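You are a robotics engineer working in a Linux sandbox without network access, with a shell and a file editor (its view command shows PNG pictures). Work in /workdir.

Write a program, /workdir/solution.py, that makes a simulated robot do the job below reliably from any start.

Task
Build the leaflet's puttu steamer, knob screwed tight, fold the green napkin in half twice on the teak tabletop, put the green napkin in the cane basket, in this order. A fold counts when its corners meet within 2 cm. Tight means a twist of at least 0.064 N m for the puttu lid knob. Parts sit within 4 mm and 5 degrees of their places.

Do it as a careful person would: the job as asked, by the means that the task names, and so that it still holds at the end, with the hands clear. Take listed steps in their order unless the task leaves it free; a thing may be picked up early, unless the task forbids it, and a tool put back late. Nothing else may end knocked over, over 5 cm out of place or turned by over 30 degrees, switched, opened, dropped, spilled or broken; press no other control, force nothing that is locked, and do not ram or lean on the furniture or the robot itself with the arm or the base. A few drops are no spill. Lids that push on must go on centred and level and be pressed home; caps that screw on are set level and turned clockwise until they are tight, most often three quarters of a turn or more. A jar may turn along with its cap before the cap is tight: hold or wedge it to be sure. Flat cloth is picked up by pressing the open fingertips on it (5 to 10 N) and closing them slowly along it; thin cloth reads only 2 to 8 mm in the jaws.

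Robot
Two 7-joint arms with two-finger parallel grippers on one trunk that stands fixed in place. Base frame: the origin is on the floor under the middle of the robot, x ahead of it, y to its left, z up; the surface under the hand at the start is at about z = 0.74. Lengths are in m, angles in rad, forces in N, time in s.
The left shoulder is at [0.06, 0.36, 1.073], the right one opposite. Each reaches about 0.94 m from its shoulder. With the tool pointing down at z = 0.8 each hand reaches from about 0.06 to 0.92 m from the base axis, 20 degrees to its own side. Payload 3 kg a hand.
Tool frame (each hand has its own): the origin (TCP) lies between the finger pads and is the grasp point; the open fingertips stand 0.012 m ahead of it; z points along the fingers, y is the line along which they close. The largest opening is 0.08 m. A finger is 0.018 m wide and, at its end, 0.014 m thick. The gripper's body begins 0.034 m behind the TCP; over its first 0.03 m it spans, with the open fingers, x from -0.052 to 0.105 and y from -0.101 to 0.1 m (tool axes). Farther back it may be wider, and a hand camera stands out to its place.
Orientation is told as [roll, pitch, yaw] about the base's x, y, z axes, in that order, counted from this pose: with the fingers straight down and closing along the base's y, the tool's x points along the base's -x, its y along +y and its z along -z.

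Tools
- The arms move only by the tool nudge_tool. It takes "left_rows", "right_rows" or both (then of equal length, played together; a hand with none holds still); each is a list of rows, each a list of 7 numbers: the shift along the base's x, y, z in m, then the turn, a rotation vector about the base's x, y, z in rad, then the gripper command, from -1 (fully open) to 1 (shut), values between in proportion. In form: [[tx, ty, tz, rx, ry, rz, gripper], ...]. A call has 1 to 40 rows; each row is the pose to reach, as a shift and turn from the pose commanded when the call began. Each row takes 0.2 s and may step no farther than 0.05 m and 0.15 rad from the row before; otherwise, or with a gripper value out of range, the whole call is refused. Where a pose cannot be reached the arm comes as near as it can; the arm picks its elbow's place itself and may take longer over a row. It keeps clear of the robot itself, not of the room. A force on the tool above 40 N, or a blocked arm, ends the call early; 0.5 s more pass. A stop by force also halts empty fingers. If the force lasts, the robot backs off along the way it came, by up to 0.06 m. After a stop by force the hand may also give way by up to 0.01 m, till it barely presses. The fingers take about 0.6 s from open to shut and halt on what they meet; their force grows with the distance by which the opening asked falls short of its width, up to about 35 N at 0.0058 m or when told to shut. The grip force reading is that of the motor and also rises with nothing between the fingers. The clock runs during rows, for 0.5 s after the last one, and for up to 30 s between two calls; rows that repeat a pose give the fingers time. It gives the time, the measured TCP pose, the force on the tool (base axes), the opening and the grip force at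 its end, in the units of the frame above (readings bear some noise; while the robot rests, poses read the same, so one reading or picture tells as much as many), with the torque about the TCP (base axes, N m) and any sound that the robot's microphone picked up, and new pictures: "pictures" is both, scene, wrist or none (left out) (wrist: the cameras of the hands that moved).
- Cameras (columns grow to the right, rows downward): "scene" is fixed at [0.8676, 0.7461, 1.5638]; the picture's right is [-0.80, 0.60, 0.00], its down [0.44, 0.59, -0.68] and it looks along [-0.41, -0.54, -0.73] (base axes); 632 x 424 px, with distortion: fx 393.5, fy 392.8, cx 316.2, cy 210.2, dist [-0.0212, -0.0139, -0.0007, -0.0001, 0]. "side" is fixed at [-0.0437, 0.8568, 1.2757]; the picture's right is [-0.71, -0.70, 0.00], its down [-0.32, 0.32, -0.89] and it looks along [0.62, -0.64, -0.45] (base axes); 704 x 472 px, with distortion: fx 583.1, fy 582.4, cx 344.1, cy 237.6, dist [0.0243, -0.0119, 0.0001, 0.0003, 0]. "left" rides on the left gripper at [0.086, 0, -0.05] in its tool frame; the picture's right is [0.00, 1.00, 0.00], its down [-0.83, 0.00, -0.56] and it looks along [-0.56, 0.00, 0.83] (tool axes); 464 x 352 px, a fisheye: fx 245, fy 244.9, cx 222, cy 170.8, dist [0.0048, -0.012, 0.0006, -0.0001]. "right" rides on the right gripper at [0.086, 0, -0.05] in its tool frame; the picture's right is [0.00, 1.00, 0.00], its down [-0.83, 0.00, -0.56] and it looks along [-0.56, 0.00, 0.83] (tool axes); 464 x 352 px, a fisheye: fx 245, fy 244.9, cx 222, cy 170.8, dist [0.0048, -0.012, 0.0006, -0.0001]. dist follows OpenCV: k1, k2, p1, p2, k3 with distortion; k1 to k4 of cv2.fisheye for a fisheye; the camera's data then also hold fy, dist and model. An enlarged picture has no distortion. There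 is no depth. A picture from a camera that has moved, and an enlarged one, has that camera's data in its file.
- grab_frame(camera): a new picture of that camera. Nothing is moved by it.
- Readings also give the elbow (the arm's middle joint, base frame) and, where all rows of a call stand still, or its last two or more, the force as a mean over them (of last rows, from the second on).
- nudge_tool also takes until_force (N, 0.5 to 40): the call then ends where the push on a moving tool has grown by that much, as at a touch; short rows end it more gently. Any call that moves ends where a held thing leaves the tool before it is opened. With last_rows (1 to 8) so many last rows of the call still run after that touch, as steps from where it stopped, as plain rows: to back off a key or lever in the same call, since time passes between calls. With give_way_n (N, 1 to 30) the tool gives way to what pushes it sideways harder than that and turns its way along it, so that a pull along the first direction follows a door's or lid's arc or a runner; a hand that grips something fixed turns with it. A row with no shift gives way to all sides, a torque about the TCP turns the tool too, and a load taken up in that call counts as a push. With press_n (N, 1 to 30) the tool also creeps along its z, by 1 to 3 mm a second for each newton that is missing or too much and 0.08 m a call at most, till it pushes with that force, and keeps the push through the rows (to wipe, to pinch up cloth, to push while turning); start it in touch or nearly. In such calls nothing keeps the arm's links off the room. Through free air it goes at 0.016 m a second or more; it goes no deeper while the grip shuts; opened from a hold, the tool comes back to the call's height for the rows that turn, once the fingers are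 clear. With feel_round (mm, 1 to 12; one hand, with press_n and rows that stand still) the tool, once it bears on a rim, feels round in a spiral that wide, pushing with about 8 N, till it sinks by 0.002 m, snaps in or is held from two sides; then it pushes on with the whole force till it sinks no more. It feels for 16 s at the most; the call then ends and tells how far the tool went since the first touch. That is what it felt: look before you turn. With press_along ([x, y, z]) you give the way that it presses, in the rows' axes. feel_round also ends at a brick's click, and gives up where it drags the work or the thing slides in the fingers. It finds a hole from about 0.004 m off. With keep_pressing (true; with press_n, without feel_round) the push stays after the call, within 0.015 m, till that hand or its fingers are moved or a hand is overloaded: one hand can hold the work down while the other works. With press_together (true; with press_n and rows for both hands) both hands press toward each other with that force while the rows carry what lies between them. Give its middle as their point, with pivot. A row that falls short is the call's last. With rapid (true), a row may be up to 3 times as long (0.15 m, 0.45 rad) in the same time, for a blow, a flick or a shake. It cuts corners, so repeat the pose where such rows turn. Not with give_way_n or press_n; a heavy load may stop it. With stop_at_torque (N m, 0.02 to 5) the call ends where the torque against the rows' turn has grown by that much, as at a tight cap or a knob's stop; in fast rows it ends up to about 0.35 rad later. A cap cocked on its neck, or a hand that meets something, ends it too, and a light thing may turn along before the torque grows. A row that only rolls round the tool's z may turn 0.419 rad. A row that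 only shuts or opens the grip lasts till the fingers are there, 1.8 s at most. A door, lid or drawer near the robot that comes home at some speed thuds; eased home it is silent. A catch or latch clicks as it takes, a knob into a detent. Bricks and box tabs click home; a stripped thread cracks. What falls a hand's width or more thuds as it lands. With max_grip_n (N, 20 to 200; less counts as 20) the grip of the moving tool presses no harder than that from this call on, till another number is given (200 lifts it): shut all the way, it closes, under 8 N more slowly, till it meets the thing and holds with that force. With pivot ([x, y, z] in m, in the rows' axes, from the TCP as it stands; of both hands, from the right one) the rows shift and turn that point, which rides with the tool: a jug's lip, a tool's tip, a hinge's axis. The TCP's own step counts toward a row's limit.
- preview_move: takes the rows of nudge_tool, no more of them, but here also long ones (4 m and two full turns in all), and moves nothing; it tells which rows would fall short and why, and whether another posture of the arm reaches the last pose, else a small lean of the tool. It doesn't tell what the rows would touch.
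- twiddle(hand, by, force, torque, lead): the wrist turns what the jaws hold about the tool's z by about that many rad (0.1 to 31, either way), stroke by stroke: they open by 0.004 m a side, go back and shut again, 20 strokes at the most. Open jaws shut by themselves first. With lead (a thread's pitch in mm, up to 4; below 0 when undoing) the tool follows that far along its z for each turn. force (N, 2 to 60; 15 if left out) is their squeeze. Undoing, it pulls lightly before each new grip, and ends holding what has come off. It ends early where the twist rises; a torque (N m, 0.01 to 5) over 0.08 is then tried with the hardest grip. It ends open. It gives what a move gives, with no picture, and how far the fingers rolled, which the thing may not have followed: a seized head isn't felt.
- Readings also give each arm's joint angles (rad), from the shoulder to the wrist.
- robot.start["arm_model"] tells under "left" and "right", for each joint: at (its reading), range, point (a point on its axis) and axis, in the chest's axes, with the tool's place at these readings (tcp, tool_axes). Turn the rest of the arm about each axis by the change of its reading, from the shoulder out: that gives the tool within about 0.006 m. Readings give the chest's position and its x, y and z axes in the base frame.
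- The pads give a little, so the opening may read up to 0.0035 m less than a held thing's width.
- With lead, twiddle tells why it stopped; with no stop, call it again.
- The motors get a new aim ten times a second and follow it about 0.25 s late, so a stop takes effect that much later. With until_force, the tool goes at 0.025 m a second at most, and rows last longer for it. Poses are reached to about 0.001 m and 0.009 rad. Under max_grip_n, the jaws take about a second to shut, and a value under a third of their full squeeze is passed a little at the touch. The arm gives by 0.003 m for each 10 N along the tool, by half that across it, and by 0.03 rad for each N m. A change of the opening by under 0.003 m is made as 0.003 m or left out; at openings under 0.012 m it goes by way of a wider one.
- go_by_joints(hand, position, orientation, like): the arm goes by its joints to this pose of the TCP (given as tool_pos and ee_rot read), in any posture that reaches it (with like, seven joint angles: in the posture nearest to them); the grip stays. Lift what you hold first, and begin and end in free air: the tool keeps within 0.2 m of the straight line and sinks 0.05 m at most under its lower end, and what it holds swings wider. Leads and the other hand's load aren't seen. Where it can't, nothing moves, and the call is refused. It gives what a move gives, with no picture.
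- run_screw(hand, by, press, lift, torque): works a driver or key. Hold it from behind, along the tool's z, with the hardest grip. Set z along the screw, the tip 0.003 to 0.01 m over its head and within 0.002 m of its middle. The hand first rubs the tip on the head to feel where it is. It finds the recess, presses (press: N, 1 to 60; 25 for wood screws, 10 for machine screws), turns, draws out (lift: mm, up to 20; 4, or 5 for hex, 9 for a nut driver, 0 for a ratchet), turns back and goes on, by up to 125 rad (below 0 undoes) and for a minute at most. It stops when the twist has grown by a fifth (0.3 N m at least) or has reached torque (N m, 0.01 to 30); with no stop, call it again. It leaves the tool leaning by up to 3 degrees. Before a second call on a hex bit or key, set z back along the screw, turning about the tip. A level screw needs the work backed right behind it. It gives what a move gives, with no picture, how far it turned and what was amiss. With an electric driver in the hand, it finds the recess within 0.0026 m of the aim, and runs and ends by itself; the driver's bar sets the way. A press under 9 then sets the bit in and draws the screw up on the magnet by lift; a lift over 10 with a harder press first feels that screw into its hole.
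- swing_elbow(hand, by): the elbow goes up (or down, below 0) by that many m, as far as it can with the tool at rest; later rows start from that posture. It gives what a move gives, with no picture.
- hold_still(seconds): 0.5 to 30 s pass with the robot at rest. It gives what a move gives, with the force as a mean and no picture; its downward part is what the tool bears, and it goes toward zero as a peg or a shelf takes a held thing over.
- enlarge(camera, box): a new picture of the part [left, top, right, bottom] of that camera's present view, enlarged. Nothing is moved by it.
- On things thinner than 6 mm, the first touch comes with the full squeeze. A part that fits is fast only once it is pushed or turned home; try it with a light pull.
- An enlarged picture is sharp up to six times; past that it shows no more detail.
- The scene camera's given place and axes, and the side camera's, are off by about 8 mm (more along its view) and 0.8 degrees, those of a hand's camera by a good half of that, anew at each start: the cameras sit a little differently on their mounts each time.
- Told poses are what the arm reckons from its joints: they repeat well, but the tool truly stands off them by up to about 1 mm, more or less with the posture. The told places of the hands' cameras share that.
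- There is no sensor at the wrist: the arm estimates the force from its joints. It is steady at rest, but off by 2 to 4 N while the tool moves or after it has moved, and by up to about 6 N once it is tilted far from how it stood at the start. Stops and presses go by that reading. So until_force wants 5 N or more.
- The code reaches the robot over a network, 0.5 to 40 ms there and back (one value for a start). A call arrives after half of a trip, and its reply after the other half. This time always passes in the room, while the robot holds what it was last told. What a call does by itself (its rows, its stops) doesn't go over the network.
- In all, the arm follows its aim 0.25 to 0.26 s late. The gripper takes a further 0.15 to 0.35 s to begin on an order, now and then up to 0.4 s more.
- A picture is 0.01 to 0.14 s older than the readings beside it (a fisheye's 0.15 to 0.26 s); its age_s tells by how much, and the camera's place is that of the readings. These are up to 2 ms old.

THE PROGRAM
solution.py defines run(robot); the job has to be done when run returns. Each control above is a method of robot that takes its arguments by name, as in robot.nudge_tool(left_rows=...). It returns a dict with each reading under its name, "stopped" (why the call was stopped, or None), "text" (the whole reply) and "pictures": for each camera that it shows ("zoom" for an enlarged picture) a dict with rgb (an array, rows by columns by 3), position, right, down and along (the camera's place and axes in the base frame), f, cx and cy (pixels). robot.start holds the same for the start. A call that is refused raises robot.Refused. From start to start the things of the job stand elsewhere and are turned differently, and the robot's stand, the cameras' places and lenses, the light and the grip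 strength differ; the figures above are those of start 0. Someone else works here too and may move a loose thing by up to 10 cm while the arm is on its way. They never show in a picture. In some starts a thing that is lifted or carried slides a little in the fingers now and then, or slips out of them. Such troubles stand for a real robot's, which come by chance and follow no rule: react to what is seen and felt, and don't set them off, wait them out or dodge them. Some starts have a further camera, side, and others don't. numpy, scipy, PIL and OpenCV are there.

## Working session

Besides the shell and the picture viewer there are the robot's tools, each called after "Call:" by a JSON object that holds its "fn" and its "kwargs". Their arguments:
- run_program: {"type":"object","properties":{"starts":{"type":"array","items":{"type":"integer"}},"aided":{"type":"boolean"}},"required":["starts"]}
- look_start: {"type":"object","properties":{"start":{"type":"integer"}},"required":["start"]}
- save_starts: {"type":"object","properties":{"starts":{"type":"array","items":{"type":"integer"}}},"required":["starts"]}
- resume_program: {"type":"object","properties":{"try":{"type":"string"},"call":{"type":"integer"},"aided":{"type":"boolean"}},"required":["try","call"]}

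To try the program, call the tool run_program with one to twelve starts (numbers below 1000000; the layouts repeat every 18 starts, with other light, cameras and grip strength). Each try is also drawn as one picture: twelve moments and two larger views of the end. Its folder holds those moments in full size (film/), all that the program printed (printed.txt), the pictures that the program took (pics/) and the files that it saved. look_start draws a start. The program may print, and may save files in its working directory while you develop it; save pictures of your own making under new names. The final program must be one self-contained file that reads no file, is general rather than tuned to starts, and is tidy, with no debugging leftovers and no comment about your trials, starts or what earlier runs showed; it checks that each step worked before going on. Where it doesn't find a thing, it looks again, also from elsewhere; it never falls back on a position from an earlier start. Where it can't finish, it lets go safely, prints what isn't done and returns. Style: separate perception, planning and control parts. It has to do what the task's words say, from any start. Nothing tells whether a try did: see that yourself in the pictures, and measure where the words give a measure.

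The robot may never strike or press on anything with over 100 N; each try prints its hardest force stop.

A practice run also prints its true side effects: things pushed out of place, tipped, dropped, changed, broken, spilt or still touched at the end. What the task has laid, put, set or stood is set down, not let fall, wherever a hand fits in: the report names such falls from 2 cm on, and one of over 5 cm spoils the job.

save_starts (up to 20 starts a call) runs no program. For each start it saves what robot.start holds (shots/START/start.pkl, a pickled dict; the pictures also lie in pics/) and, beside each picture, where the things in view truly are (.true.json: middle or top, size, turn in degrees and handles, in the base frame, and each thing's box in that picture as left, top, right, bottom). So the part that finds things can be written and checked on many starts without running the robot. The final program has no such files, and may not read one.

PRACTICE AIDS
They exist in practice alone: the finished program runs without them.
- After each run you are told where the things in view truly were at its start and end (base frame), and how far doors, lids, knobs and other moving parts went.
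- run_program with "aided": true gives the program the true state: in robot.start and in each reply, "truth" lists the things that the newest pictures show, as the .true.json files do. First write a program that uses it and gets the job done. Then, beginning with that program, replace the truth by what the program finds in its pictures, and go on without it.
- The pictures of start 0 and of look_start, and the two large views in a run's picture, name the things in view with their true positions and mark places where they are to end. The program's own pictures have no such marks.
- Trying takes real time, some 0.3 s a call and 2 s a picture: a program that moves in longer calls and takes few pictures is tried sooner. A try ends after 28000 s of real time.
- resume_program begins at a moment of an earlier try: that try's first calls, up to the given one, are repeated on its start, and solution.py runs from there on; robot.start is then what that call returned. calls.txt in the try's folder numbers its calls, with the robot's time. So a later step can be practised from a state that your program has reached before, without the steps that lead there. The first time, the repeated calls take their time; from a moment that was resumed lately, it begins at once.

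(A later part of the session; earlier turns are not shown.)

```bash
cd /workdir; cat src/60_rig.py; cat src/30_napkin.py
```

```text
# ---------------------------------------------------------------------------
# Control: the robot's calls
# ---------------------------------------------------------------------------

ROW_TIME = 0.2
MAX_ROWS = 40
ARM_STIFFNESS, WRIST_STIFFNESS = 4500, 40
EVEN_LEVER = 0.012
NEAR_MISS = 0.02


class Rig:
    """The robot with its latest readings, moved by absolute poses."""

    def __init__(self, robot):
        self.robot = robot
        self.readings = dict(robot.start)
        chest = Pose(np.array(self.readings["chest position"]), np.array(self.readings["chest axes"]).T)
        self.arms = {hand: ArmModel(robot.start["arm_model"][hand], chest) for hand in HANDS}
        self.opening = {hand: FULL_OPENING if self.width(hand) > 0.02 else 0.0 for hand in HANDS}

    def call(self, control, **arguments):
        try:
            reply = getattr(self.robot, control)(**arguments)
        except self.robot.Refused as refusal:
            raise StepFailed(f"{control} was refused: {refusal}") from refusal
        self.readings.update(reply)
        return reply

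    def pose(self, hand):
        axes = Rotation.from_euler("xyz", self.readings[hand + "_ee_rot"]).as_matrix() @ FINGERS_DOWN
        return Pose(np.array(self.readings[hand + "_tool_pos"]), axes)

    def joints(self, hand):
        return np.array(self.readings[hand + "_joint angles"])

    def width(self, hand):
        return self.readings[hand + "_grip_width"]

    def force(self, hand):
        return np.array(self.readings[hand + "_wrist_force"])

    def wait(self, seconds):
        self.call("hold_still", seconds=seconds)

    def play(self, steps, go_on=False, **options):
        """Play {hand: [(pose, opening), ...]} and give the last reply; with go_on, neither a loss of what is held nor a near miss ends it."""
        total, done = len(next(iter(steps.values()))), 0
        while True:
            rows = {}
            for hand, row_goals in steps.items():
                start = self.pose(hand)
                rows[hand] = np.array([np.r_[pose.p - start.p, turn_vector(pose.R @ start.R.T), 1 - 2 * opening / FULL_OPENING]
                                       for pose, opening in row_goals[done:done + MAX_ROWS]])
                if done and norm(rows[hand][0, :3]) > 0.045:
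                    return self.play({hand: [(self.pose(hand).blend(goals[done][0], 0.5), goals[done][1]), *goals[done:]]
                                      for hand, goals in steps.items()}, go_on, **options)
            turned = np.max([norm(r[:, 3:6]) for r in rows.values()], axis=0)
            count = int(np.argmax(turned > 2.8)) or len(turned)
            reply = self.call("nudge_tool", **{hand + "_rows": r[:count].tolist() for hand, r in rows.items()}, **options)
            short = re.search(r"out of reach.*?row (\d+)", reply["text"])
            cut = re.search(r"row (\d+).*left the tool", reply["stopped"] or "") or (not reply["stopped"] and short)
            done += int(cut[1]) if go_on and cut else count
            for hand, row_goals in steps.items():
                self.opening[hand] = row_goals[done - 1][1]
            if go_on and cut:
                reply["stopped"] = None
            miss = max(norm(self.pose(hand).p - row_goals[done - 1][0].p) for hand, row_goals in steps.items())
            if done == total or reply["stopped"] or (short and not (go_on and miss < NEAR_MISS)):
                return reply

    def follow(self, paths, speed=0.2, spin=0.6, rest=0, **options):
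        """Take the hands through their waypoints {hand: [pose, ...]} together."""
        steps = {hand: [] for hand in paths}
        legs = {hand: list(itertools.pairwise([self.pose(hand), *path])) for hand, path in paths.items()}
        for leg in zip(*legs.values()):
            seconds = max(max(norm(b.p - a.p) / speed, norm(turn_vector(b.R @ a.R.T)) / spin) for a, b in leg)
            count = max(1, int(np.ceil(seconds / ROW_TIME - 0.1)))
            for hand, (a, b) in zip(paths, leg):
                steps[hand] += [(a.blend(b, (i + 1) / count), self.opening[hand]) for i in range(count)]
        return self.play({hand: rows + rows[-1:] * rest for hand, rows in steps.items()}, **options)

    def glide(self, paths, within=0.003, lever=0.06, **options):
        """As follow, but the hands have to arrive; a small miss is corrected. A miss in angle counts with the lever."""
        for _ in range(3):
            reply = self.follow(paths, **options)
            paths = {hand: path[-1:] for hand, path in paths.items()}
            miss = max(max(norm(self.pose(hand).p - goal.p), lever * norm(turn_vector(self.pose(hand).R @ goal.R.T)))
                       for hand, (goal,) in paths.items())
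            if reply["stopped"] or miss < within or "out of reach" in reply["text"]:
                break
        if reply["stopped"] or miss > 0.006:
            raise StepFailed(f"a hand did not get to its place ({reply['stopped'] or 'out of reach'})")

    def move(self, hand, *path, **options):
        return self.glide({hand: path}, **options)

    def swing(self, hand, pose):
        """Go to a pose in free air, by the joints where the arm has to change its posture."""
        joints, margin = (x[0] for x in self.arms[hand].solve([pose]))
        if margin < 0:
            raise StepFailed(f"the {hand} hand cannot reach {np.round(pose.p, 2)}")
        angles = Rotation.from_matrix(pose.R @ FINGERS_DOWN).as_euler("xyz")
        self.call("go_by_joints", hand=hand, position=pose.p.tolist(), orientation=angles.tolist(), like=joints.tolist())

    def load(self, hand):
        """The upward force on the fingertips, and the torque that tips the hand from one of them onto the other."""
        force, tool = self.force(hand), self.pose(hand)
        torque = self.readings[hand + "_wrist_torque"] - np.cross(FINGERTIP * tool.R[:, 2], force)
        return vec(force[2], torque @ tool.R[:, 0])

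    def loads(self, hands):
        return {hand: self.load(hand) for hand in hands}

    def bear_down(self, unloaded, force, gap, evenly=False):
        """Press the fingertips, which stand over a surface by about the gap, on it till the loads {hand: load} have grown by that force.

        Evenly, the hands also tip till both of their fingers bear.
        """
        for step in range(9):
            missing = {hand: (vec(force, 0) - self.load(hand) + idle) * (1, evenly) for hand, idle in unloaded.items()}
            if (np.abs(list(missing.values())) < (min(0.35 * force, 3), EVEN_LEVER * force)).all():
                return
            steps = {}
            for hand, (push, torque) in missing.items():
                tool, depth = self.pose(hand), np.clip(push / ARM_STIFFNESS, -0.002, 0.002) + gap * (step == 0)
                steps[hand] = [(tool.nudged(np.r_[-depth * UP, -torque / WRIST_STIFFNESS * tool.R[:, 0]]), self.opening[hand])]
            self.play(steps, go_on=True)

    def jaws(self, hands, *openings, **options):
        """Take the fingers of the hands through the openings."""
        return self.play({hand: [(self.pose(hand), opening) for opening in openings] for hand in hands}, go_on=True, **options)


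# ---------------------------------------------------------------------------
# Perception: the napkin
# ---------------------------------------------------------------------------

NAPKIN_SIDE = 0.36
HALF = NAPKIN_SIDE / 2
PLAID_STRIPE, PLAID_PERIOD, PLAID_MARGIN = 0.011, 0.05, 0.03
OUTLINE_STEP = 0.002
SQUARE = np.array([(1, -1), (1, 1), (-1, 1), (-1, -1)])
HEMS = HALF * np.linspace(np.roll(SQUARE, 1, axis=0), SQUARE, 6, axis=1)


@dataclass(frozen=True, eq=False)
class Tip:
    """A point of the outline that sticks out, the two edges that leave it, and how much it looks like a corner."""
    index: int
    p: np.ndarray
    edges: np.ndarray
    likeness: float

    @property
    def may_be_corner(self):
        return self.likeness > 0.5 or self.edges[0] @ self.edges[1] > 0

    @property
    def inward(self):
        return unit(self.edges.sum(axis=0))


def is_green(warmth, yellowness):
    return (yellowness > 0.35) & (warmth < 0.3)


def napkin_patch(plan):
    green = plan.morph(plan.seen & is_green(plan.warmth, plan.yellowness), cv2.MORPH_OPEN, 0.003)
    body = largest_patch(plan.morph(green, cv2.MORPH_CLOSE, 0.021))
    if body.sum() * plan.step ** 2 < 0.004:
        raise StepFailed("the napkin is not in sight")
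    return body


def rough_napkin(view):
    """Points round the napkin, wherever on the table the view shows it; none where it does not."""
    plan = whole_table(view)
    try:
        return plan.outline(napkin_patch(plan))[::10]
    except StepFailed:
        return np.empty((0, 3))


def green_share(view, points):
    colours = sample(view.colours, view.project(points))
    return np.mean(is_green(colours[:, WARMTH], colours[:, YELLOWNESS]))


def evenly_spaced(loop, spacing):
    loop = ndimage.gaussian_filter1d(loop, 1.0, axis=0, mode="wrap")
    loop = np.r_[loop, loop[:1]]
    along = np.r_[0, np.cumsum(norm(np.diff(loop, axis=0)))]
    return np.stack([np.interp(np.arange(0, along[-1], spacing), along, values) for values in loop.T], axis=1)


class Napkin:
    """The napkin as it lies; its outline runs anticlockwise."""

    def __init__(self, plan, front):
        self.plan = plan
        body = napkin_patch(plan)
        cloth = plan.seen & (plan.warmth < LEAST_WARMTH) & plan.morph(body, cv2.MORPH_DILATE, 0.025) & (body | (plan.grid[..., 0] > front + 0.004))
        self.mask = largest_patch(plan.morph(cloth, cv2.MORPH_OPEN, 0.003) | body)
        self.share = self.mask.sum() * plan.step ** 2 / NAPKIN_SIDE ** 2
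        self.whole = not (plan.morph(self.mask, cv2.MORPH_DILATE, 0.007) & ~np.pad(plan.seen[1:-1, 1:-1], 1)).any()
        self.stripes = np.clip(1.25 - 1.5 * plan.yellowness / np.percentile(plan.yellowness[body], 65), 0, 1) * self.mask
        self.outline = evenly_spaced(plan.outline(self.mask), OUTLINE_STEP)
        self.middle = plan.grid[self.mask].mean(axis=0)
        self.tangents = unit(np.roll(self.outline, -6, axis=0) - np.roll(self.outline, 6, axis=0))

    def run(self, index, steps):
        return np.take(self.outline, index + np.asarray(steps), axis=0, mode="wrap")

    def tips(self):
        ahead, behind = np.roll(self.outline, -12, axis=0) - self.outline, np.roll(self.outline, 12, axis=0) - self.outline
        sharpness = np.where(np.cross(ahead, behind)[:, 2] > 0, (unit(ahead) * unit(behind)).sum(axis=1), -1)
        peaks = (sharpness > -0.85) & (sharpness == ndimage.maximum_filter1d(sharpness, 17, mode="wrap"))
        return [self.tip_at(i) for i in np.flatnonzero(peaks)]

    def tip_at(self, index):
        runs = [self.run(index, way * np.arange(3, 24)) for way in (1, -1)]
        edges = np.array([unit(run[-8:].mean(axis=0) - run[:8].mean(axis=0)) for run in runs])
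        first, second = (run.mean(axis=0) for run in runs)
        meeting = first + edges[0] * np.linalg.lstsq(edges.T, second - first, rcond=None)[0][0]
        point = meeting if norm(meeting - self.outline[index]) < 0.006 else self.outline[index]
        return Tip(index, point, edges, self.corner_likeness(point, edges))

    def corner_likeness(self, point, edges):
        """How well the plaid at a tip matches that of a corner which lies flat (1 at best)."""
        u, v = np.meshgrid(*[np.arange(0.003, 0.056, 0.002)] * 2)
        patch = point + u[..., None] * edges[0] + v[..., None] * edges[1]
        stripes, inside = self.plan.at(self.stripes, patch), self.plan.at(self.mask, patch)
        best = 0.0
        for first, second in itertools.product(np.arange(0.021, 0.039, 0.002), repeat=2):
            pattern = np.maximum(np.abs(u - first) < PLAID_STRIPE / 2, np.abs(v - second) < PLAID_STRIPE / 2)
            best = max(best, np.corrcoef(pattern.ravel(), stripes.ravel() + 1e-9 * u.ravel())[0, 1])
        return best * inside.mean() * np.clip(2 - 2 * abs(edges[0] @ edges[1]) / 0.8, 0, 1)

    def hem(self):
        """For each point of the outline, whether a stripe keeps beside it as it does along a hem."""
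        depths = np.arange(0.006, 0.056, 0.002)
        across = self.plan.at(self.stripes, self.outline[:, None] + depths[:, None] * np.cross(UP, self.tangents)[:, None])
        across = ndimage.median_filter(across, size=(17, 1), mode="wrap")
        likeness = np.array([across[:, np.abs(depths - margin) < 0.0035].mean(axis=1) - 2 * across[:, np.abs(depths - margin) > 0.009].mean(axis=1)
                             for margin in (0.022, 0.025, 0.032, 0.035)])
        steady = ndimage.grey_opening(likeness, size=(1, 23), mode="wrap").max(axis=0) > 0.3
        return ndimage.grey_closing(steady, size=13, mode="wrap")

    def is_folded(self, times):
        """Whether the outline is the rectangle that so many folds leave and, if there are any, no flap lies on top."""
        sides = bounding_rectangle(self.outline)[1]
        expected = vec(NAPKIN_SIDE if times < 2 else HALF, NAPKIN_SIDE if times < 1 else HALF)
        fits = self.share * NAPKIN_SIDE ** 2 > (0.88, 0.88, 0.8)[times] * sides.prod() and (sides > 0.87 * expected).all() and (sides < expected + 0.022).all()
        return bool(fits and (times == 0 or Plaid(self).broken_share < 0.03))

    def corners_round(self, facing):
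        """The corners of a folded napkin, anticlockwise; the first two end the side that faces the x of that frame."""
        middle = bounding_rectangle(self.outline)[0]
        middle = frame(middle.p, heading(facing.R[:, 0]) + wrap(4 * (heading(middle.R[:, 0]) - heading(facing.R[:, 0]))) / 4)
        corners = []
        for signs in SQUARE:
            local = (middle.inverse() @ self.outline)[:, :2] * signs
            depths = local.max(axis=0) - local
            beside = [(depths[:, 1 - axis] > 0.008) & (depths[:, 1 - axis] < 0.045) & (depths[:, axis] < 0.06) for axis in (0, 1)]
            corners.append([*(signs * [np.percentile(local[near, axis], 75) if near.any() else local[:, axis].max() for axis, near in enumerate(beside)]), 0])
        return middle @ np.array(corners)


class Plaid:
    """The stripes on the napkin's upper face. Cloth coordinates run along them from a crossing near the middle."""

    def __init__(self, napkin):
        plan, wave = napkin.plan, 2 * np.pi / PLAID_PERIOD
        points, weights = plan.grid[napkin.mask][::11], napkin.stripes[napkin.mask][::11]
        angles = np.radians(np.arange(180))
        strength = np.abs((weights - weights.mean()) @ np.exp(1j * wave * points[:, :2] @ [np.cos(angles), np.sin(angles)]))
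        self.napkin, self.frame = napkin, frame(napkin.middle, angles[np.argmax(strength[:90] + strength[90:])])
        self.steps = np.arange(-0.23, 0.23, 0.002)
        local = np.dstack([*np.meshgrid(self.steps, self.steps, indexing="ij"), np.zeros((len(self.steps),) * 2)])
        stripes = plan.at((napkin.stripes - 0.3).clip(0) * plan.morph(napkin.mask, cv2.MORPH_ERODE, 0.013), self.frame @ local)
        self.warp = np.zeros_like(local)
        for axis, along in enumerate(((1, 9), (9, 1))):
            phases = ndimage.gaussian_filter(ndimage.grey_opening(stripes, along) * np.exp(-1j * wave * local[..., axis]), 8, truncate=8)
            self.warp[..., axis] = (np.angle(phases.sum()) + np.angle(phases / phases.sum())) / wave

    def warp_at(self, local):
        cells = np.clip(np.round((local[..., :2] - self.steps[0]) / 0.002).astype(int), 0, len(self.steps) - 1)
        return self.warp[cells[..., 0], cells[..., 1]]

    def coordinates(self, points):
        local = self.frame.inverse() @ points
        return (local + self.warp_at(local))[..., :2]

    def axis_toward(self, direction):
        """The one of the four ways along the stripes that is nearest to the direction."""
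        local = direction @ self.frame.R
        return self.frame.R @ (np.sign(local) * (np.abs(local) == np.abs(local).max()))

    def set_back(self, corner, outward, sideways, margin):
        """How far a hem of the top layer lies inside a corner of the outline; the margin is that between the hem and its stripe."""
        reach = self.coordinates(corner - 0.02 * (outward + sideways)) @ (outward @ self.frame.R)[:2] + 0.02
        return (reach - margin + 0.007) % PLAID_PERIOD - 0.007

    def broken_share(self):
        """The share of the face where the pattern is broken, as by a flap that lies on top."""
        napkin, plan = self.napkin, self.napkin.plan
        local = self.frame.inverse() @ plan.grid
        warp = np.dstack([cv2.GaussianBlur(self.warp_at(local)[..., axis] * napkin.mask, (0, 0), 25) for axis in (0, 1)])
        coordinates = local[..., :2] + warp / (cv2.GaussianBlur(napkin.mask * 1.0, (0, 0), 25)[..., None] + 1e-9)
        off_stripe = np.abs((coordinates + PLAID_PERIOD / 2) % PLAID_PERIOD - PLAID_PERIOD / 2).min(axis=2)
        wrong = np.where(napkin.stripes > 0.5, off_stripe > 0.009, (off_stripe < 0.002) & (napkin.stripes < 0.3))
        return plan.morph(wrong & plan.morph(napkin.mask, cv2.MORPH_ERODE, 0.011), cv2.MORPH_OPEN, 0.003).sum() / napkin.mask.sum()


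class Sheet(Plaid):
    """A napkin that lies about flat, measured by its plaid.

    `shortfall` tells, for points all round the hem, how much cloth is missing there because it is turned over or under.
    """

    def __init__(self, napkin):
        super().__init__(napkin)
        outline, middles = self.coordinates(napkin.outline), []
        for axis in (0, 1):
            reaches = vec(*(np.percentile(way * outline[way * outline[:, axis] > np.abs(outline[:, 1 - axis]), axis], 80) for way in (1, -1)))
            middles.append(min((-0.005, 0.005), key=lambda shift: np.sqrt(np.abs(reaches - (HALF + shift, HALF - shift))).sum()))
        self.centre = np.array(middles)
        self.seen = cKDTree(outline - self.centre)

    def place(self, coordinates):
        """Where the cloth with these coordinates, counted from the napkin's middle, lies or would lie if it were flat."""
        local = np.insert(self.centre + coordinates, 2, 0.0, axis=-1)
        return self.frame @ (local - self.warp_at(local - self.warp_at(local)))

    def margin(self, outward):
        """The distance between the hem that faces that way and the stripe beside it."""
        return PLAID_MARGIN + self.centre @ (self.axis_toward(outward) @ self.frame.R)[:2]

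    def shortfall(self, coordinates):
        return self.seen.query(coordinates)[0]

    def lack(self, coordinates):
        """The way from the nearest point of the outline to these coordinates."""
        return coordinates - self.seen.data[self.seen.query(coordinates)[1]]

    def gaps(self):
        """The shortfalls along each of the four hems."""
        return self.shortfall(HEMS)
```

```bash
cd /workdir; for d in runs/068_*; do echo == $d; grep -E "set-back|backs|fold2|evened|pull|iron" $d/printed.txt | cut -c1-200 | head -14; done | head -120; cat tmp/c_common.py | head -120
```

```text
== runs/068_start270
== runs/068_start271
== runs/068_start273
== runs/068_start274
== runs/068_start276
== runs/068_start279
== runs/068_start282
== runs/068_start283
== runs/068_start285
== runs/068_start286
== runs/068_start288
== runs/068_start297
SH={'n':0}
def corners(): return np.array(TRUTH['green napkin']['own_corners'])
def snap(g):
    g.call('grab_frame',camera='scene'); return corners()
mm=lambda x:np.round(1000*np.asarray(x)).astype(int).tolist()
def wrist(g,name,hands=HANDS,box=(110,90,340,350)):
    for h in hands: cv2.imwrite(name+h[0]+'.png',g.call('enlarge',camera=h,box=list(box))['pictures']['zoom']['rgb'][:,:,::-1])
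def spread(c): return sorted(mm([norm(c[i]-c[j]) for i,j in itertools.combinations(range(4),2)]))
_look=Folder.look
def look(F):
    N=_look(F); SH['n']+=1; name=SH['name']='n%02d'%SH['n']; SH['N']=N; SH['view']=F.view; keep(name,F.view); extra=''
    c=corners() if 'green napkin' in TRUTH else None
    if N.is_folded(0) and c is not None:
        S=Sheet(N); ideal=S.place(SQUARE*HALF); k=[int(np.argmin(norm(c-p))) for p in ideal]
        extra='sheet '+' '.join('%d:s%.0f/d%.0f/z%.0f'%(k[i],1000*s,1000*norm(level(c[k[i]]-ideal[i])),1000*(c[k[i],2]-F.room.floor(c[k[i]]))-1) for i,s in sorted(enumerate(S.shortfall(SQUARE*HALF)),key=lambda e:k[e[0]]))+' hems %s'%mm(S.gaps[:,1:-1].max(axis=1))
    elif (F.folds or SH.get('kind') in('fold','turn','stow')) and c is not None: extra='d %s z %s'%(spread(c),mm(c[:,2]-.741))
    cv2.imwrite(name+'.png',draw_nap(N,F.view,TRUTH))
    if F.folds or SH.get('kind')=='fold': zoom_at(F.rig,name+'_s',N.middle,.24 if len(F.folds)<2 else .14)
    log('LOOK',name,'%.2f'%N.share,'f%d'%len(F.folds),int(N.is_folded(len(F.folds))),mm(bounding_rectangle(N.outline)[1]),extra,'#%d'%F.rig.ncall,'t%.0f'%F.rig.readings['time'],'real %.0f'%(time.time()-T0)); return N
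Folder.look=look
_co=Folder.carry_out
def carry_out(F,C):
    name=SH['name']; H=C.hang; im=draw_nap(SH['N'],SH['view'],TRUTH,list(H.points)); D=lambda q:np.degrees(heading(q.R[:,0]))
    kind='turn' if isinstance(C,Turnover) else 'stow' if H.pinned else 'fold' if H.length<.2 else 'one' if not H.span else 'thru' if H.slack>.041 else 'hem'
    SH['kind']=kind; kind+='P'*C.lay.plough+'F'*H.flipped+'S'*(H.opening==SKIM_OPENING)
    log(' PLAN',kind,'span %.3f'%H.span,'%.0f>%.0f'%(D(H.edge),D(C.lay.end)),mm(C.lay.end.p[:2]-[F.room.front,0]),'run %.2f'%C.lay.run,H.splays or '',''.join(h[0] for h in C.sides))
    cv2.putText(im,'%s %.0f>%.0f'%(kind,D(H.edge),D(C.lay.end)),(90,im.shape[0]-8),0,.8,(255,255,255),2); cv2.imwrite(name+'.png',im)
    _co(F,C)
Folder.carry_out=carry_out
_stroke=Folder.open_flaps
def stroke(F,lines):
    im=draw_nap(SH['N'],SH['view'],TRUTH); I=lambda p:tuple(np.round(SH['N'].plan.cells(np.array(p))).astype(int)); ok=[]
    for l in lines:
        s=plan_stroke(F.pilot.space(),l,'left'); ok.append(s[0][0] if s else '-'); cv2.arrowedLine(im,I(l[0]),I(l[1]),(255,255,0) if s else (0,0,255),1)
    cv2.imwrite(SH['name']+'.png',im); log(' STROKE',''.join(ok)); _stroke(F,lines)
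Folder.open_flaps=stroke
_iron=Folder.iron
def iron(F,N):
    log(' IRON'); _iron(F,N)
Folder.iron=iron
_bd=Rig.bear_down; BD=[]
def bd(g,unl,force,gap,**k):
    n=g.ncall; _bd(g,unl,force,gap,**k); BD[:]=[g.ncall-n,[round(1000*(g.pose(h).p[2]-TABLE)) for h in unl],[np.round(g.load(h)-u,2).tolist() for h,u in unl.items()],[round(float(g.pose(h).R[2,1]),3) for h in unl]]
Rig.bear_down=bd
_po=Folder.press_out
def po(F,H,sides):
    _po(F,H,sides); log('  press',''.join(h[0] for h in sides),*BD)
Folder.press_out=po
_skew=skew
def skew(N,f):
    r=_skew(N,f); log('  skew',mm(r)); return r
_taut=Folder.draw_taut
def taut(s,c):
    r=_taut(s,c); log('  taut %.3f -> %.3f'%(c.hang.span,r)); return r
Folder.draw_taut=taut
_pinch=Folder.pinch
def pinch(s,c):
    try: _pinch(s,c)
    finally: log('  pinch',[s.rig.width(h) for h in c.sides],'z',[round(1000*float(s.rig.pose(h).p[2]-c.picks[h].p[2]),1) for h in c.sides],*(BD if c.hang.pinned else []),'#%d'%s.rig.ncall)
Folder.pinch=pinch
_brush=Folder.brush_out
def brush(s,hands,ahead):
    p=s.rig.pose(hands[0]).p; _brush(s,hands,ahead); log('  brush %.3f open %.3f'%((s.rig.pose(hands[0]).p-p)@ahead,s.rig.opening[hands[0]]))
Folder.brush_out=brush
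_share=green_share
def green_share(v,p):
    r=_share(v,p); log('  covered %.2f'%r); return r
_look2=Folder.look
def look2(F):
    N=_look2(F)
    if len(F.folds)==2 and N.is_folded(2) and 'green napkin' in TRUTH:
        K=LooseCorner.of(N,F.folds,F.margins); c=corners(); d=(K.p-c)@K.outward.T
        log('   back',mm(K.set_backs),'true',*['%d(%d,%d,%d)'%(i,*mm(d[i]),mm(c[i,2]-F.room.floor(c[i]))-1) for i in range(4)],'xy',mm(norm((c[:,None]-c)[...,:2]).max()),'3d',mm(norm(c[:,None]-c).max()))
    return N
Folder.look=look2
_pull=Folder.pull_out
def pull(F,H,sides,length):
    try: _pull(F,H,sides,length)
    finally: log(' PULL',*sides,mm(length),'dir %.0f'%np.degrees(heading(H.edge.R[:,0])),'dip',H.dip,H.splays[0],*BD)
Folder.pull_out=pull
_lower=Folder.lower
def lower_(F,C,D):
    w=[F.rig.width(h) for h in C.sides]
    if SH['kind']=='stow': zoom_at(F.rig,SH['name']+'_h',np.mean([F.rig.pose(h).p for h in C.sides],axis=0)-UP*.08,.18)
    try: _lower(F,C,D)
    finally:
        if C.hang.pinned: log('  held',w,[F.rig.width(h) for h in C.sides])
Folder.lower=lower_
```

```bash
cd /workdir; for d in runs/068_*; do echo == $d; grep -E "back |PULL|IRON|PLAN stow|PLAN turn" $d/printed.txt | cut -c1-150 | sed 's/ dir.*//; s/span.*//' ; done | head -110
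```

```text
== runs/068_start270
== runs/068_start271
== runs/068_start273
== runs/068_start274
== runs/068_start276
== runs/068_start279
== runs/068_start282
== runs/068_start283
== runs/068_start285
== runs/068_start286
== runs/068_start288
== runs/068_start297
```

```bash
cd /workdir; ls runs/068_start271 | head -30; sed -n 1,12p runs/068_start271/printed.txt | cut -c1-200; grep -n "def log" -A6 tmp/cl_short.py tmp/a_common.py dev/*.py | head -30
```

```text
calls.txt
film
film.png
log.txt
n01.png
n01.vw
n02.png
n02.vw
n03.png
n03.vw
n04.png
n04.vw
n05.png
n05.vw
n05_s.png
n06.png
n06.vw
n06_s.png
n07.png
n07.vw
n07_s.png
n08.png
n08.vw
n08_s.png
n09.png
n09.vw
n09_s.png
n10.png
n10.vw
n10_h.png
the napkin slipped out of the fingers
dev/dbg.py:5:def log(*a): builtins.print(*a,file=_log,flush=True)
dev/dbg.py-6-TRUTH={}
dev/dbg.py-7-_call=Rig.call
dev/dbg.py-8-def _note(r):
dev/dbg.py-9-    for t in r.get('truth') or []: TRUTH[t['name']+('T' if 'top' in t else '')]=t
dev/dbg.py-10-def call(s,control,**k):
dev/dbg.py-11-    r=_call(s,control,**k); _note(r); s.ncall=getattr(s,'ncall',0)+1
```

```bash
cd /workdir; for d in runs/068_*; do echo == $d; grep -E "back |PULL|IRON|PLAN stow|PLAN turn" $d/log.txt | cut -c1-150 | sed 's/ dir.*//; s/span.*//' ; done | head -110
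```

```text
== runs/068_start270
== runs/068_start271
 IRON
 PLAN turn 
   back [10, 1] true 0(1,9,0) 1(5,11,0) 2(11,4,8) 3(7,5,3) xy 11 3d 14
 IRON
   back [10, 2] true 0(1,11,0) 1(5,11,0) 2(11,3,8) 3(7,6,3) xy 12 3d 15
 PULL left 4
   back [10, 1] true 0(1,10,0) 1(5,11,0) 2(10,2,9) 3(7,5,3) xy 12 3d 15
   back [9, 2] true 0(0,11,0) 1(4,12,0) 2(9,3,9) 3(6,6,3) xy 12 3d 15
 PLAN stow 
   back [17, 2] true 0(1,10,0) 1(18,2,1) 2(17,5,12) 3(2,13,6) xy 20 3d 21
 IRON
   back [19, 2] true 0(0,9,0) 1(18,0,1) 2(18,5,9) 3(2,13,5) xy 21 3d 21
 PULL left 13
   back [18, 2] true 0(0,8,0) 1(22,-2,0) 2(16,4,9) 3(1,10,3) xy 25 3d 25
   back [17, 2] true 0(0,8,0) 1(22,-1,0) 2(15,5,9) 3(0,10,3) xy 25 3d 25
== runs/068_start273
== runs/068_start274
== runs/068_start276
 IRON
 PLAN turn 
   back [11, 3] true 0(12,5,11) 1(6,2,8) 2(0,4,4) 3(4,5,2) xy 12 3d 14
 IRON
   back [12, 4] true 0(12,4,13) 1(6,2,9) 2(-1,4,3) 3(4,4,2) xy 13 3d 16
 PULL left 6
   back [8, 4] true 0(9,4,13) 1(3,2,8) 2(-2,3,3) 3(4,3,1) xy 11 3d 15
   back [8, 3] true 0(9,3,13) 1(3,1,8) 2(-2,3,3) 3(3,3,1) xy 11 3d 15
 PLAN stow 
   back [0, 34] true 0(1,36,13) 1(-1,25,9) 2(-2,11,1) 3(18,15,14) xy 27 3d 28
 IRON
   back [1, 34] true 0(1,35,13) 1(-1,24,9) 2(-2,10,1) 3(18,14,14) xy 27 3d 28
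   back [0, 34] true 0(1,35,13) 1(-1,24,9) 2(-2,10,1) 3(18,14,14) xy 27 3d 28
== runs/068_start279
 IRON
 PLAN turn 
   back [14, 6] true 0(17,6,15) 1(16,14,11) 2(0,2,1) 3(5,8,0) xy 20 3d 22
 IRON
   back [14, 4] true 0(15,5,14) 1(9,8,9) 2(-1,1,1) 3(4,8,0) xy 16 3d 21
 PULL left 8
   back [12, 4] true 0(15,4,13) 1(8,6,7) 2(-1,2,1) 3(5,7,0) xy 16 3d 20
   back [12, 4] true 0(15,4,13) 1(8,6,7) 2(-1,2,1) 3(4,7,0) xy 16 3d 20
 PLAN stow 
   back [15, 4] true 0(16,6,21) 1(1,10,9) 2(10,16,0) 3(58,38,0) xy 64 3d 64
 IRON
   back [15, 5] true 0(17,8,14) 1(1,11,6) 2(13,20,0) 3(58,39,1) xy 64 3d 64
 PULL left 9
   back [14, 6] true 0(18,11,23) 1(1,13,11) 2(18,18,-1) 3(60,40,0) xy 64 3d 65
   back [14, 7] true 0(18,11,23) 1(1,13,11) 2(18,18,-1) 3(59,40,0) xy 64 3d 65
== runs/068_start282
 IRON
 PLAN turn 
 PLAN turn 
   back [16, 0] true 0(15,2,0) 1(22,13,1) 2(4,4,6) 3(21,-1,14) xy 20 3d 21
 IRON
   back [15, 1] true 0(13,5,0) 1(22,15,1) 2(3,5,5) 3(18,0,12) xy 22 3d 22
 PULL left 9
   back [13, 2] true 0(11,5,0) 1(20,16,1) 2(5,5,2) 3(17,1,15) xy 19 3d 21
   back [13, 1] true 0(10,5,0) 1(19,15,1) 2(4,5,2) 3(16,1,15) xy 19 3d 21
 PLAN stow 
   back [10, 16] true 0(26,1,0) 1(26,1,1) 2(0,22,3) 3(15,16,14) xy 33 3d 33
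 IRON
   back [12, 15] true 0(27,0,0) 1(28,-1,1) 2(1,19,2) 3(16,15,14) xy 34 3d 34
 PULL left 9
   back [11, 13] true 0(26,1,0) 1(27,-1,1) 2(1,17,3) 3(15,13,14) xy 32 3d 32
 PULL left 5
   back [8, 15] true 0(23,2,0) 1(25,0,1) 2(3,18,2) 3(16,16,20) xy 28 3d 28
   back [8, 15] true 0(23,2,0) 1(25,0,1) 2(3,18,2) 3(15,16,20) xy 28 3d 28
== runs/068_start283
== runs/068_start285
 IRON
 PLAN turn 
 PLAN turn 
   back [14, 4] true 0(1,6,1) 1(23,15,22) 2(3,14,0) 3(3,3,1) xy 24 3d 32
 IRON
   back [17, 4] true 0(0,5,0) 1(20,11,22) 2(2,14,0) 3(2,2,1) xy 21 3d 31
 PULL left 11
   back [14, 5] true 0(-1,6,1) 1(22,15,25) 2(3,16,0) 3(2,5,1) xy 25 3d 34
   back [15, 5] true 0(-1,6,1) 1(22,15,25) 2(3,16,0) 3(2,5,1) xy 25 3d 34
== runs/068_start286
 IRON
 PLAN turn 
   back [17, -1] true 0(16,-2,6) 1(5,5,0) 2(2,-1,1) 3(2,0,2) xy 14 3d 15
 IRON
   back [17, 0] true 0(16,-2,6) 1(3,6,0) 2(2,0,1) 3(2,1,2) xy 15 3d 16
 PULL left 11
   back [14, 1] true 0(13,0,5) 1(6,5,0) 2(5,-1,1) 3(2,1,1) xy 11 3d 12
 PULL left 8
   back [11, 3] true 0(10,1,5) 1(5,5,0) 2(2,-1,1) 3(1,1,1) xy 9 3d 10
   back [11, 3] true 0(10,1,5) 1(4,5,0) 2(2,-1,1) 3(1,1,1) xy 9 3d 10
 PLAN stow 
== runs/068_start288
 IRON
 PLAN turn 
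   back [19, 11] true 0(1,0,3) 1(1,5,0) 2(16,9,8) 3(11,2,4) xy 17 3d 18
 IRON
   back [20, 9] true 0(3,0,3) 1(2,5,0) 2(18,7,10) 3(11,2,3) xy 17 3d 19
 PULL left 14
   back [13, 11] true 0(2,2,3) 1(2,6,0) 2(12,10,14) 3(9,4,4) xy 13 3d 18
 PULL left 7
   back [13, 11] true 0(3,0,3) 1(3,6,0) 2(11,10,14) 3(10,3,4) xy 13 3d 17
   back [13, 11] true 0(3,1,3) 1(3,6,0) 2(11,11,14) 3(10,4,4) xy 13 3d 17
 PLAN stow 
   back [20, 19] true 0(4,7,0) 1(26,0,8) 2(19,20,13) 3(22,11,6) xy 23 3d 24
 IRON
   back [21, 19] true 0(4,7,0) 1(26,0,8) 2(20,19,13) 3(22,10,6) xy 23 3d 24
 PULL left 15
   back [17, 18] true 0(2,7,5) 1(22,-1,6) 2(17,18,13) 3(18,10,11) xy 21 3d 21
 PULL left 11
   back [15, 19] true 0(1,9,5) 1(21,-1,6) 2(16,19,14) 3(18,12,11) xy 22 3d 22
```

```bash
cd /workdir; ls -t tmp/*.py | head -12; ls runs/064_start198 | tr '\n' ' ' | cut -c1-600; echo; grep -n -i "lid" runs/064_start198/log.txt | head -20 | cut -c1-220; cat tmp/cl_short.py tmp/e_c5.py; grep LOOK runs/068_start288/log.txt | cut -c1-30,100-200 | tail -3
```

```text
tmp/t_tow.py
tmp/ed70.py
tmp/h5.py
tmp/h4.py
tmp/e_r3.py
tmp/tow.py
tmp/e_r2.py
tmp/ed68b.py
tmp/t13.py
tmp/e_c5.py
tmp/ed68.py
tmp/h3.py
calls.txt film film.png log.txt n01.png n01.vw n02.png n02.vw n03.png n03.vw n04.png n04.vw n05.png n05.vw n06.png n06.vw n07.png n07.vw n08.png n08.vw n09.png n09.vw n10.png n10.vw n10_s.png n11.png n11.vw n11_s.png n12.png n12.vw n12_s.png n13.png n13.vw n13_s.png n14.png n14.vw n15.png n15.vw n16.png n16.vw n17.png n17.vw n18.png n18.vw n19.png n19.vw n20.png n20.vw n21.png n21.vw n22.png n22.vw n22_s.png n23.png n23.vw n23_s.png n24.png n24.vw n24_s.png n25.png n25.vw n25_s.png n26.png n26.vw n26_s.png pics printed.txt solution.py trace.txt 

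6:   survey lid err [-0.8 -1.2  0.2] tilt 3/0 true [0.563, 0.477, 0.77] -167.0
53:   inspect v16-17 #165 t267.3 lid err [  3.4   2.  -17.5] tilt 169/0 true [0.563, 0.477, 0.77] -167.0
54:PRINT Building the steamer: the hand has no room to take the lid.
55:   inspect v18-19 #175 t280.9 lid err [  3.3   1.9 -17.5] tilt 171/0 true [0.563, 0.477, 0.77] -167.0
57:   inspect v22-23 #191 t307.9 lid err [  1.2  -3.7 -15.6] tilt 170/0 true [0.563, 0.477, 0.77] -167.0
58:PRINT Building the steamer: the hand has no room to take the lid.
59:   inspect v24-25 #201 t321.7 lid err [  0.7  -3.6 -17.2] tilt 171/0 true [0.563, 0.477, 0.77] -167.0
61:   inspect v28-29 #217 t347.1 lid err [ -1.8  -2.9 -17.3] tilt 171/0 true [0.563, 0.477, 0.77] -167.0
62:PRINT Building the steamer: the hand has no room to take the lid.
63:   inspect v30-31 #227 t359.3 lid err [  3.4   2.1 -17.9] tilt 169/0 true [0.563, 0.477, 0.77] -167.0
65:   inspect v34-35 #243 t384.8 lid err [  0.3   3.5 -17.1] tilt 169/0 true [0.563, 0.477, 0.77] -167.0
66:PRINT Building the steamer: the hand has no room to take the lid.
67:   inspect v36-37 #253 t398.8 lid err [  0.6   3.3 -17.8] tilt 170/0 true [0.563, 0.477, 0.77] -167.0
69:   inspect v40-41 #269 t425.3 lid err [  2.8   2.1 -17.3] tilt 171/0 true [0.563, 0.477, 0.77] -167.0
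70:PRINT Building the steamer: the hand has no room to take the lid.
71:   inspect v42-43 #279 t437.4 lid err [ -2.   -2.8 -16.9] tilt 170/0 true [0.563, 0.477, 0.77] -167.0
73:   inspect v46-47 #295 t459.7 lid err [ -2.8  -1.3 -16.5] tilt 171/0 true [0.563, 0.477, 0.77] -167.0
74:PRINT Building the steamer: the hand has no room to take the lid.
75:   inspect v48-49 #305 t472.0 lid err [  3.7   1.6 -16.7] tilt 170/0 true [0.563, 0.477, 0.77] -167.0
77:   inspect v52-53 #321 t496.0 lid err [  3.6   1.2 -17.8] tilt 171/0 true [0.563, 0.477, 0.77] -167.0
def short_survey(P):
    R=P.room; o=P.overlook()
    V=P.look_round(R.board @ (BOARD.corners * (1.15, 1.5, 1)), 0.02, (0.42, 0.38, 0.46), (1.2, 1.35, 1.05), 3)
    board=fit({BOARD:R.board},[o]+V,(.012,.008,.005,.003,.002,.0015),mount=P.mount)[BOARD]
    vars(R).update(vars(find_room(o)), board=board, napkin=rough_napkin(o)); R.parts={S:tpose(S) for S in PARTS}
    log('mount',P.mount.error*1000,'front',R.front)
def move_pot(P):
    g=P.rig; R=P.room; L='left'; site=building_site(P.space()); S=P.space([POT]); pot=R.parts[POT]
    ys=ALL_ROUND; a=[Pose(pot.p+UP*.091,pointing_down(y)) for y in ys]; b=[Pose(site+UP*.091,pointing_down(y)) for y in ys]
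    ea,eb=S.ease(L,a,.05)[0],S.ease(L,b,.05)[0]; i=np.argmax(np.minimum(ea,eb))
    g.jaws([L],.01); P.travel(L,a[i].raised(.06)); g.move(L,a[i],speed=.08); g.jaws([L],.03,.04,.05,.08)
    g.move(L,a[i].raised(.15)); g.move(L,b[i].raised(.15)); g.move(L,b[i].raised(.015)); g.follow({L:[b[i].raised(-.015)]},until_force=6)
    g.jaws([L],.015); g.move(L,b[i].raised(.12)); g.jaws([L],.08)
    R.parts[POT]=Pose(site,np.eye(3))
def print(*a): log('PRINT',*a); builtins.print(*a)
KEEP=[False]
def seed(P): return int(os.getcwd().split('start')[-1])
KEEP=[False]
def seed(P): return int(os.getcwd().split('start')[-1])
@guarded
def run(P):
    short_survey(P); move_pot(P); F=Folder(P)
    for i in range(24):
        if time.time()-T0>(1500 if not F.folds else 2100): break
        try:
            if F.advance(): log('STOWED',spread(corners())); return
        except StepFailed as e: print(e)
    F.look()
LOOK n14 0.27 f2 1 [194, 191] 
LOOK n15 0.27 f2 1 [193, 193] 
LOOK n16 0.27 f2 1 [193, 192] 
```

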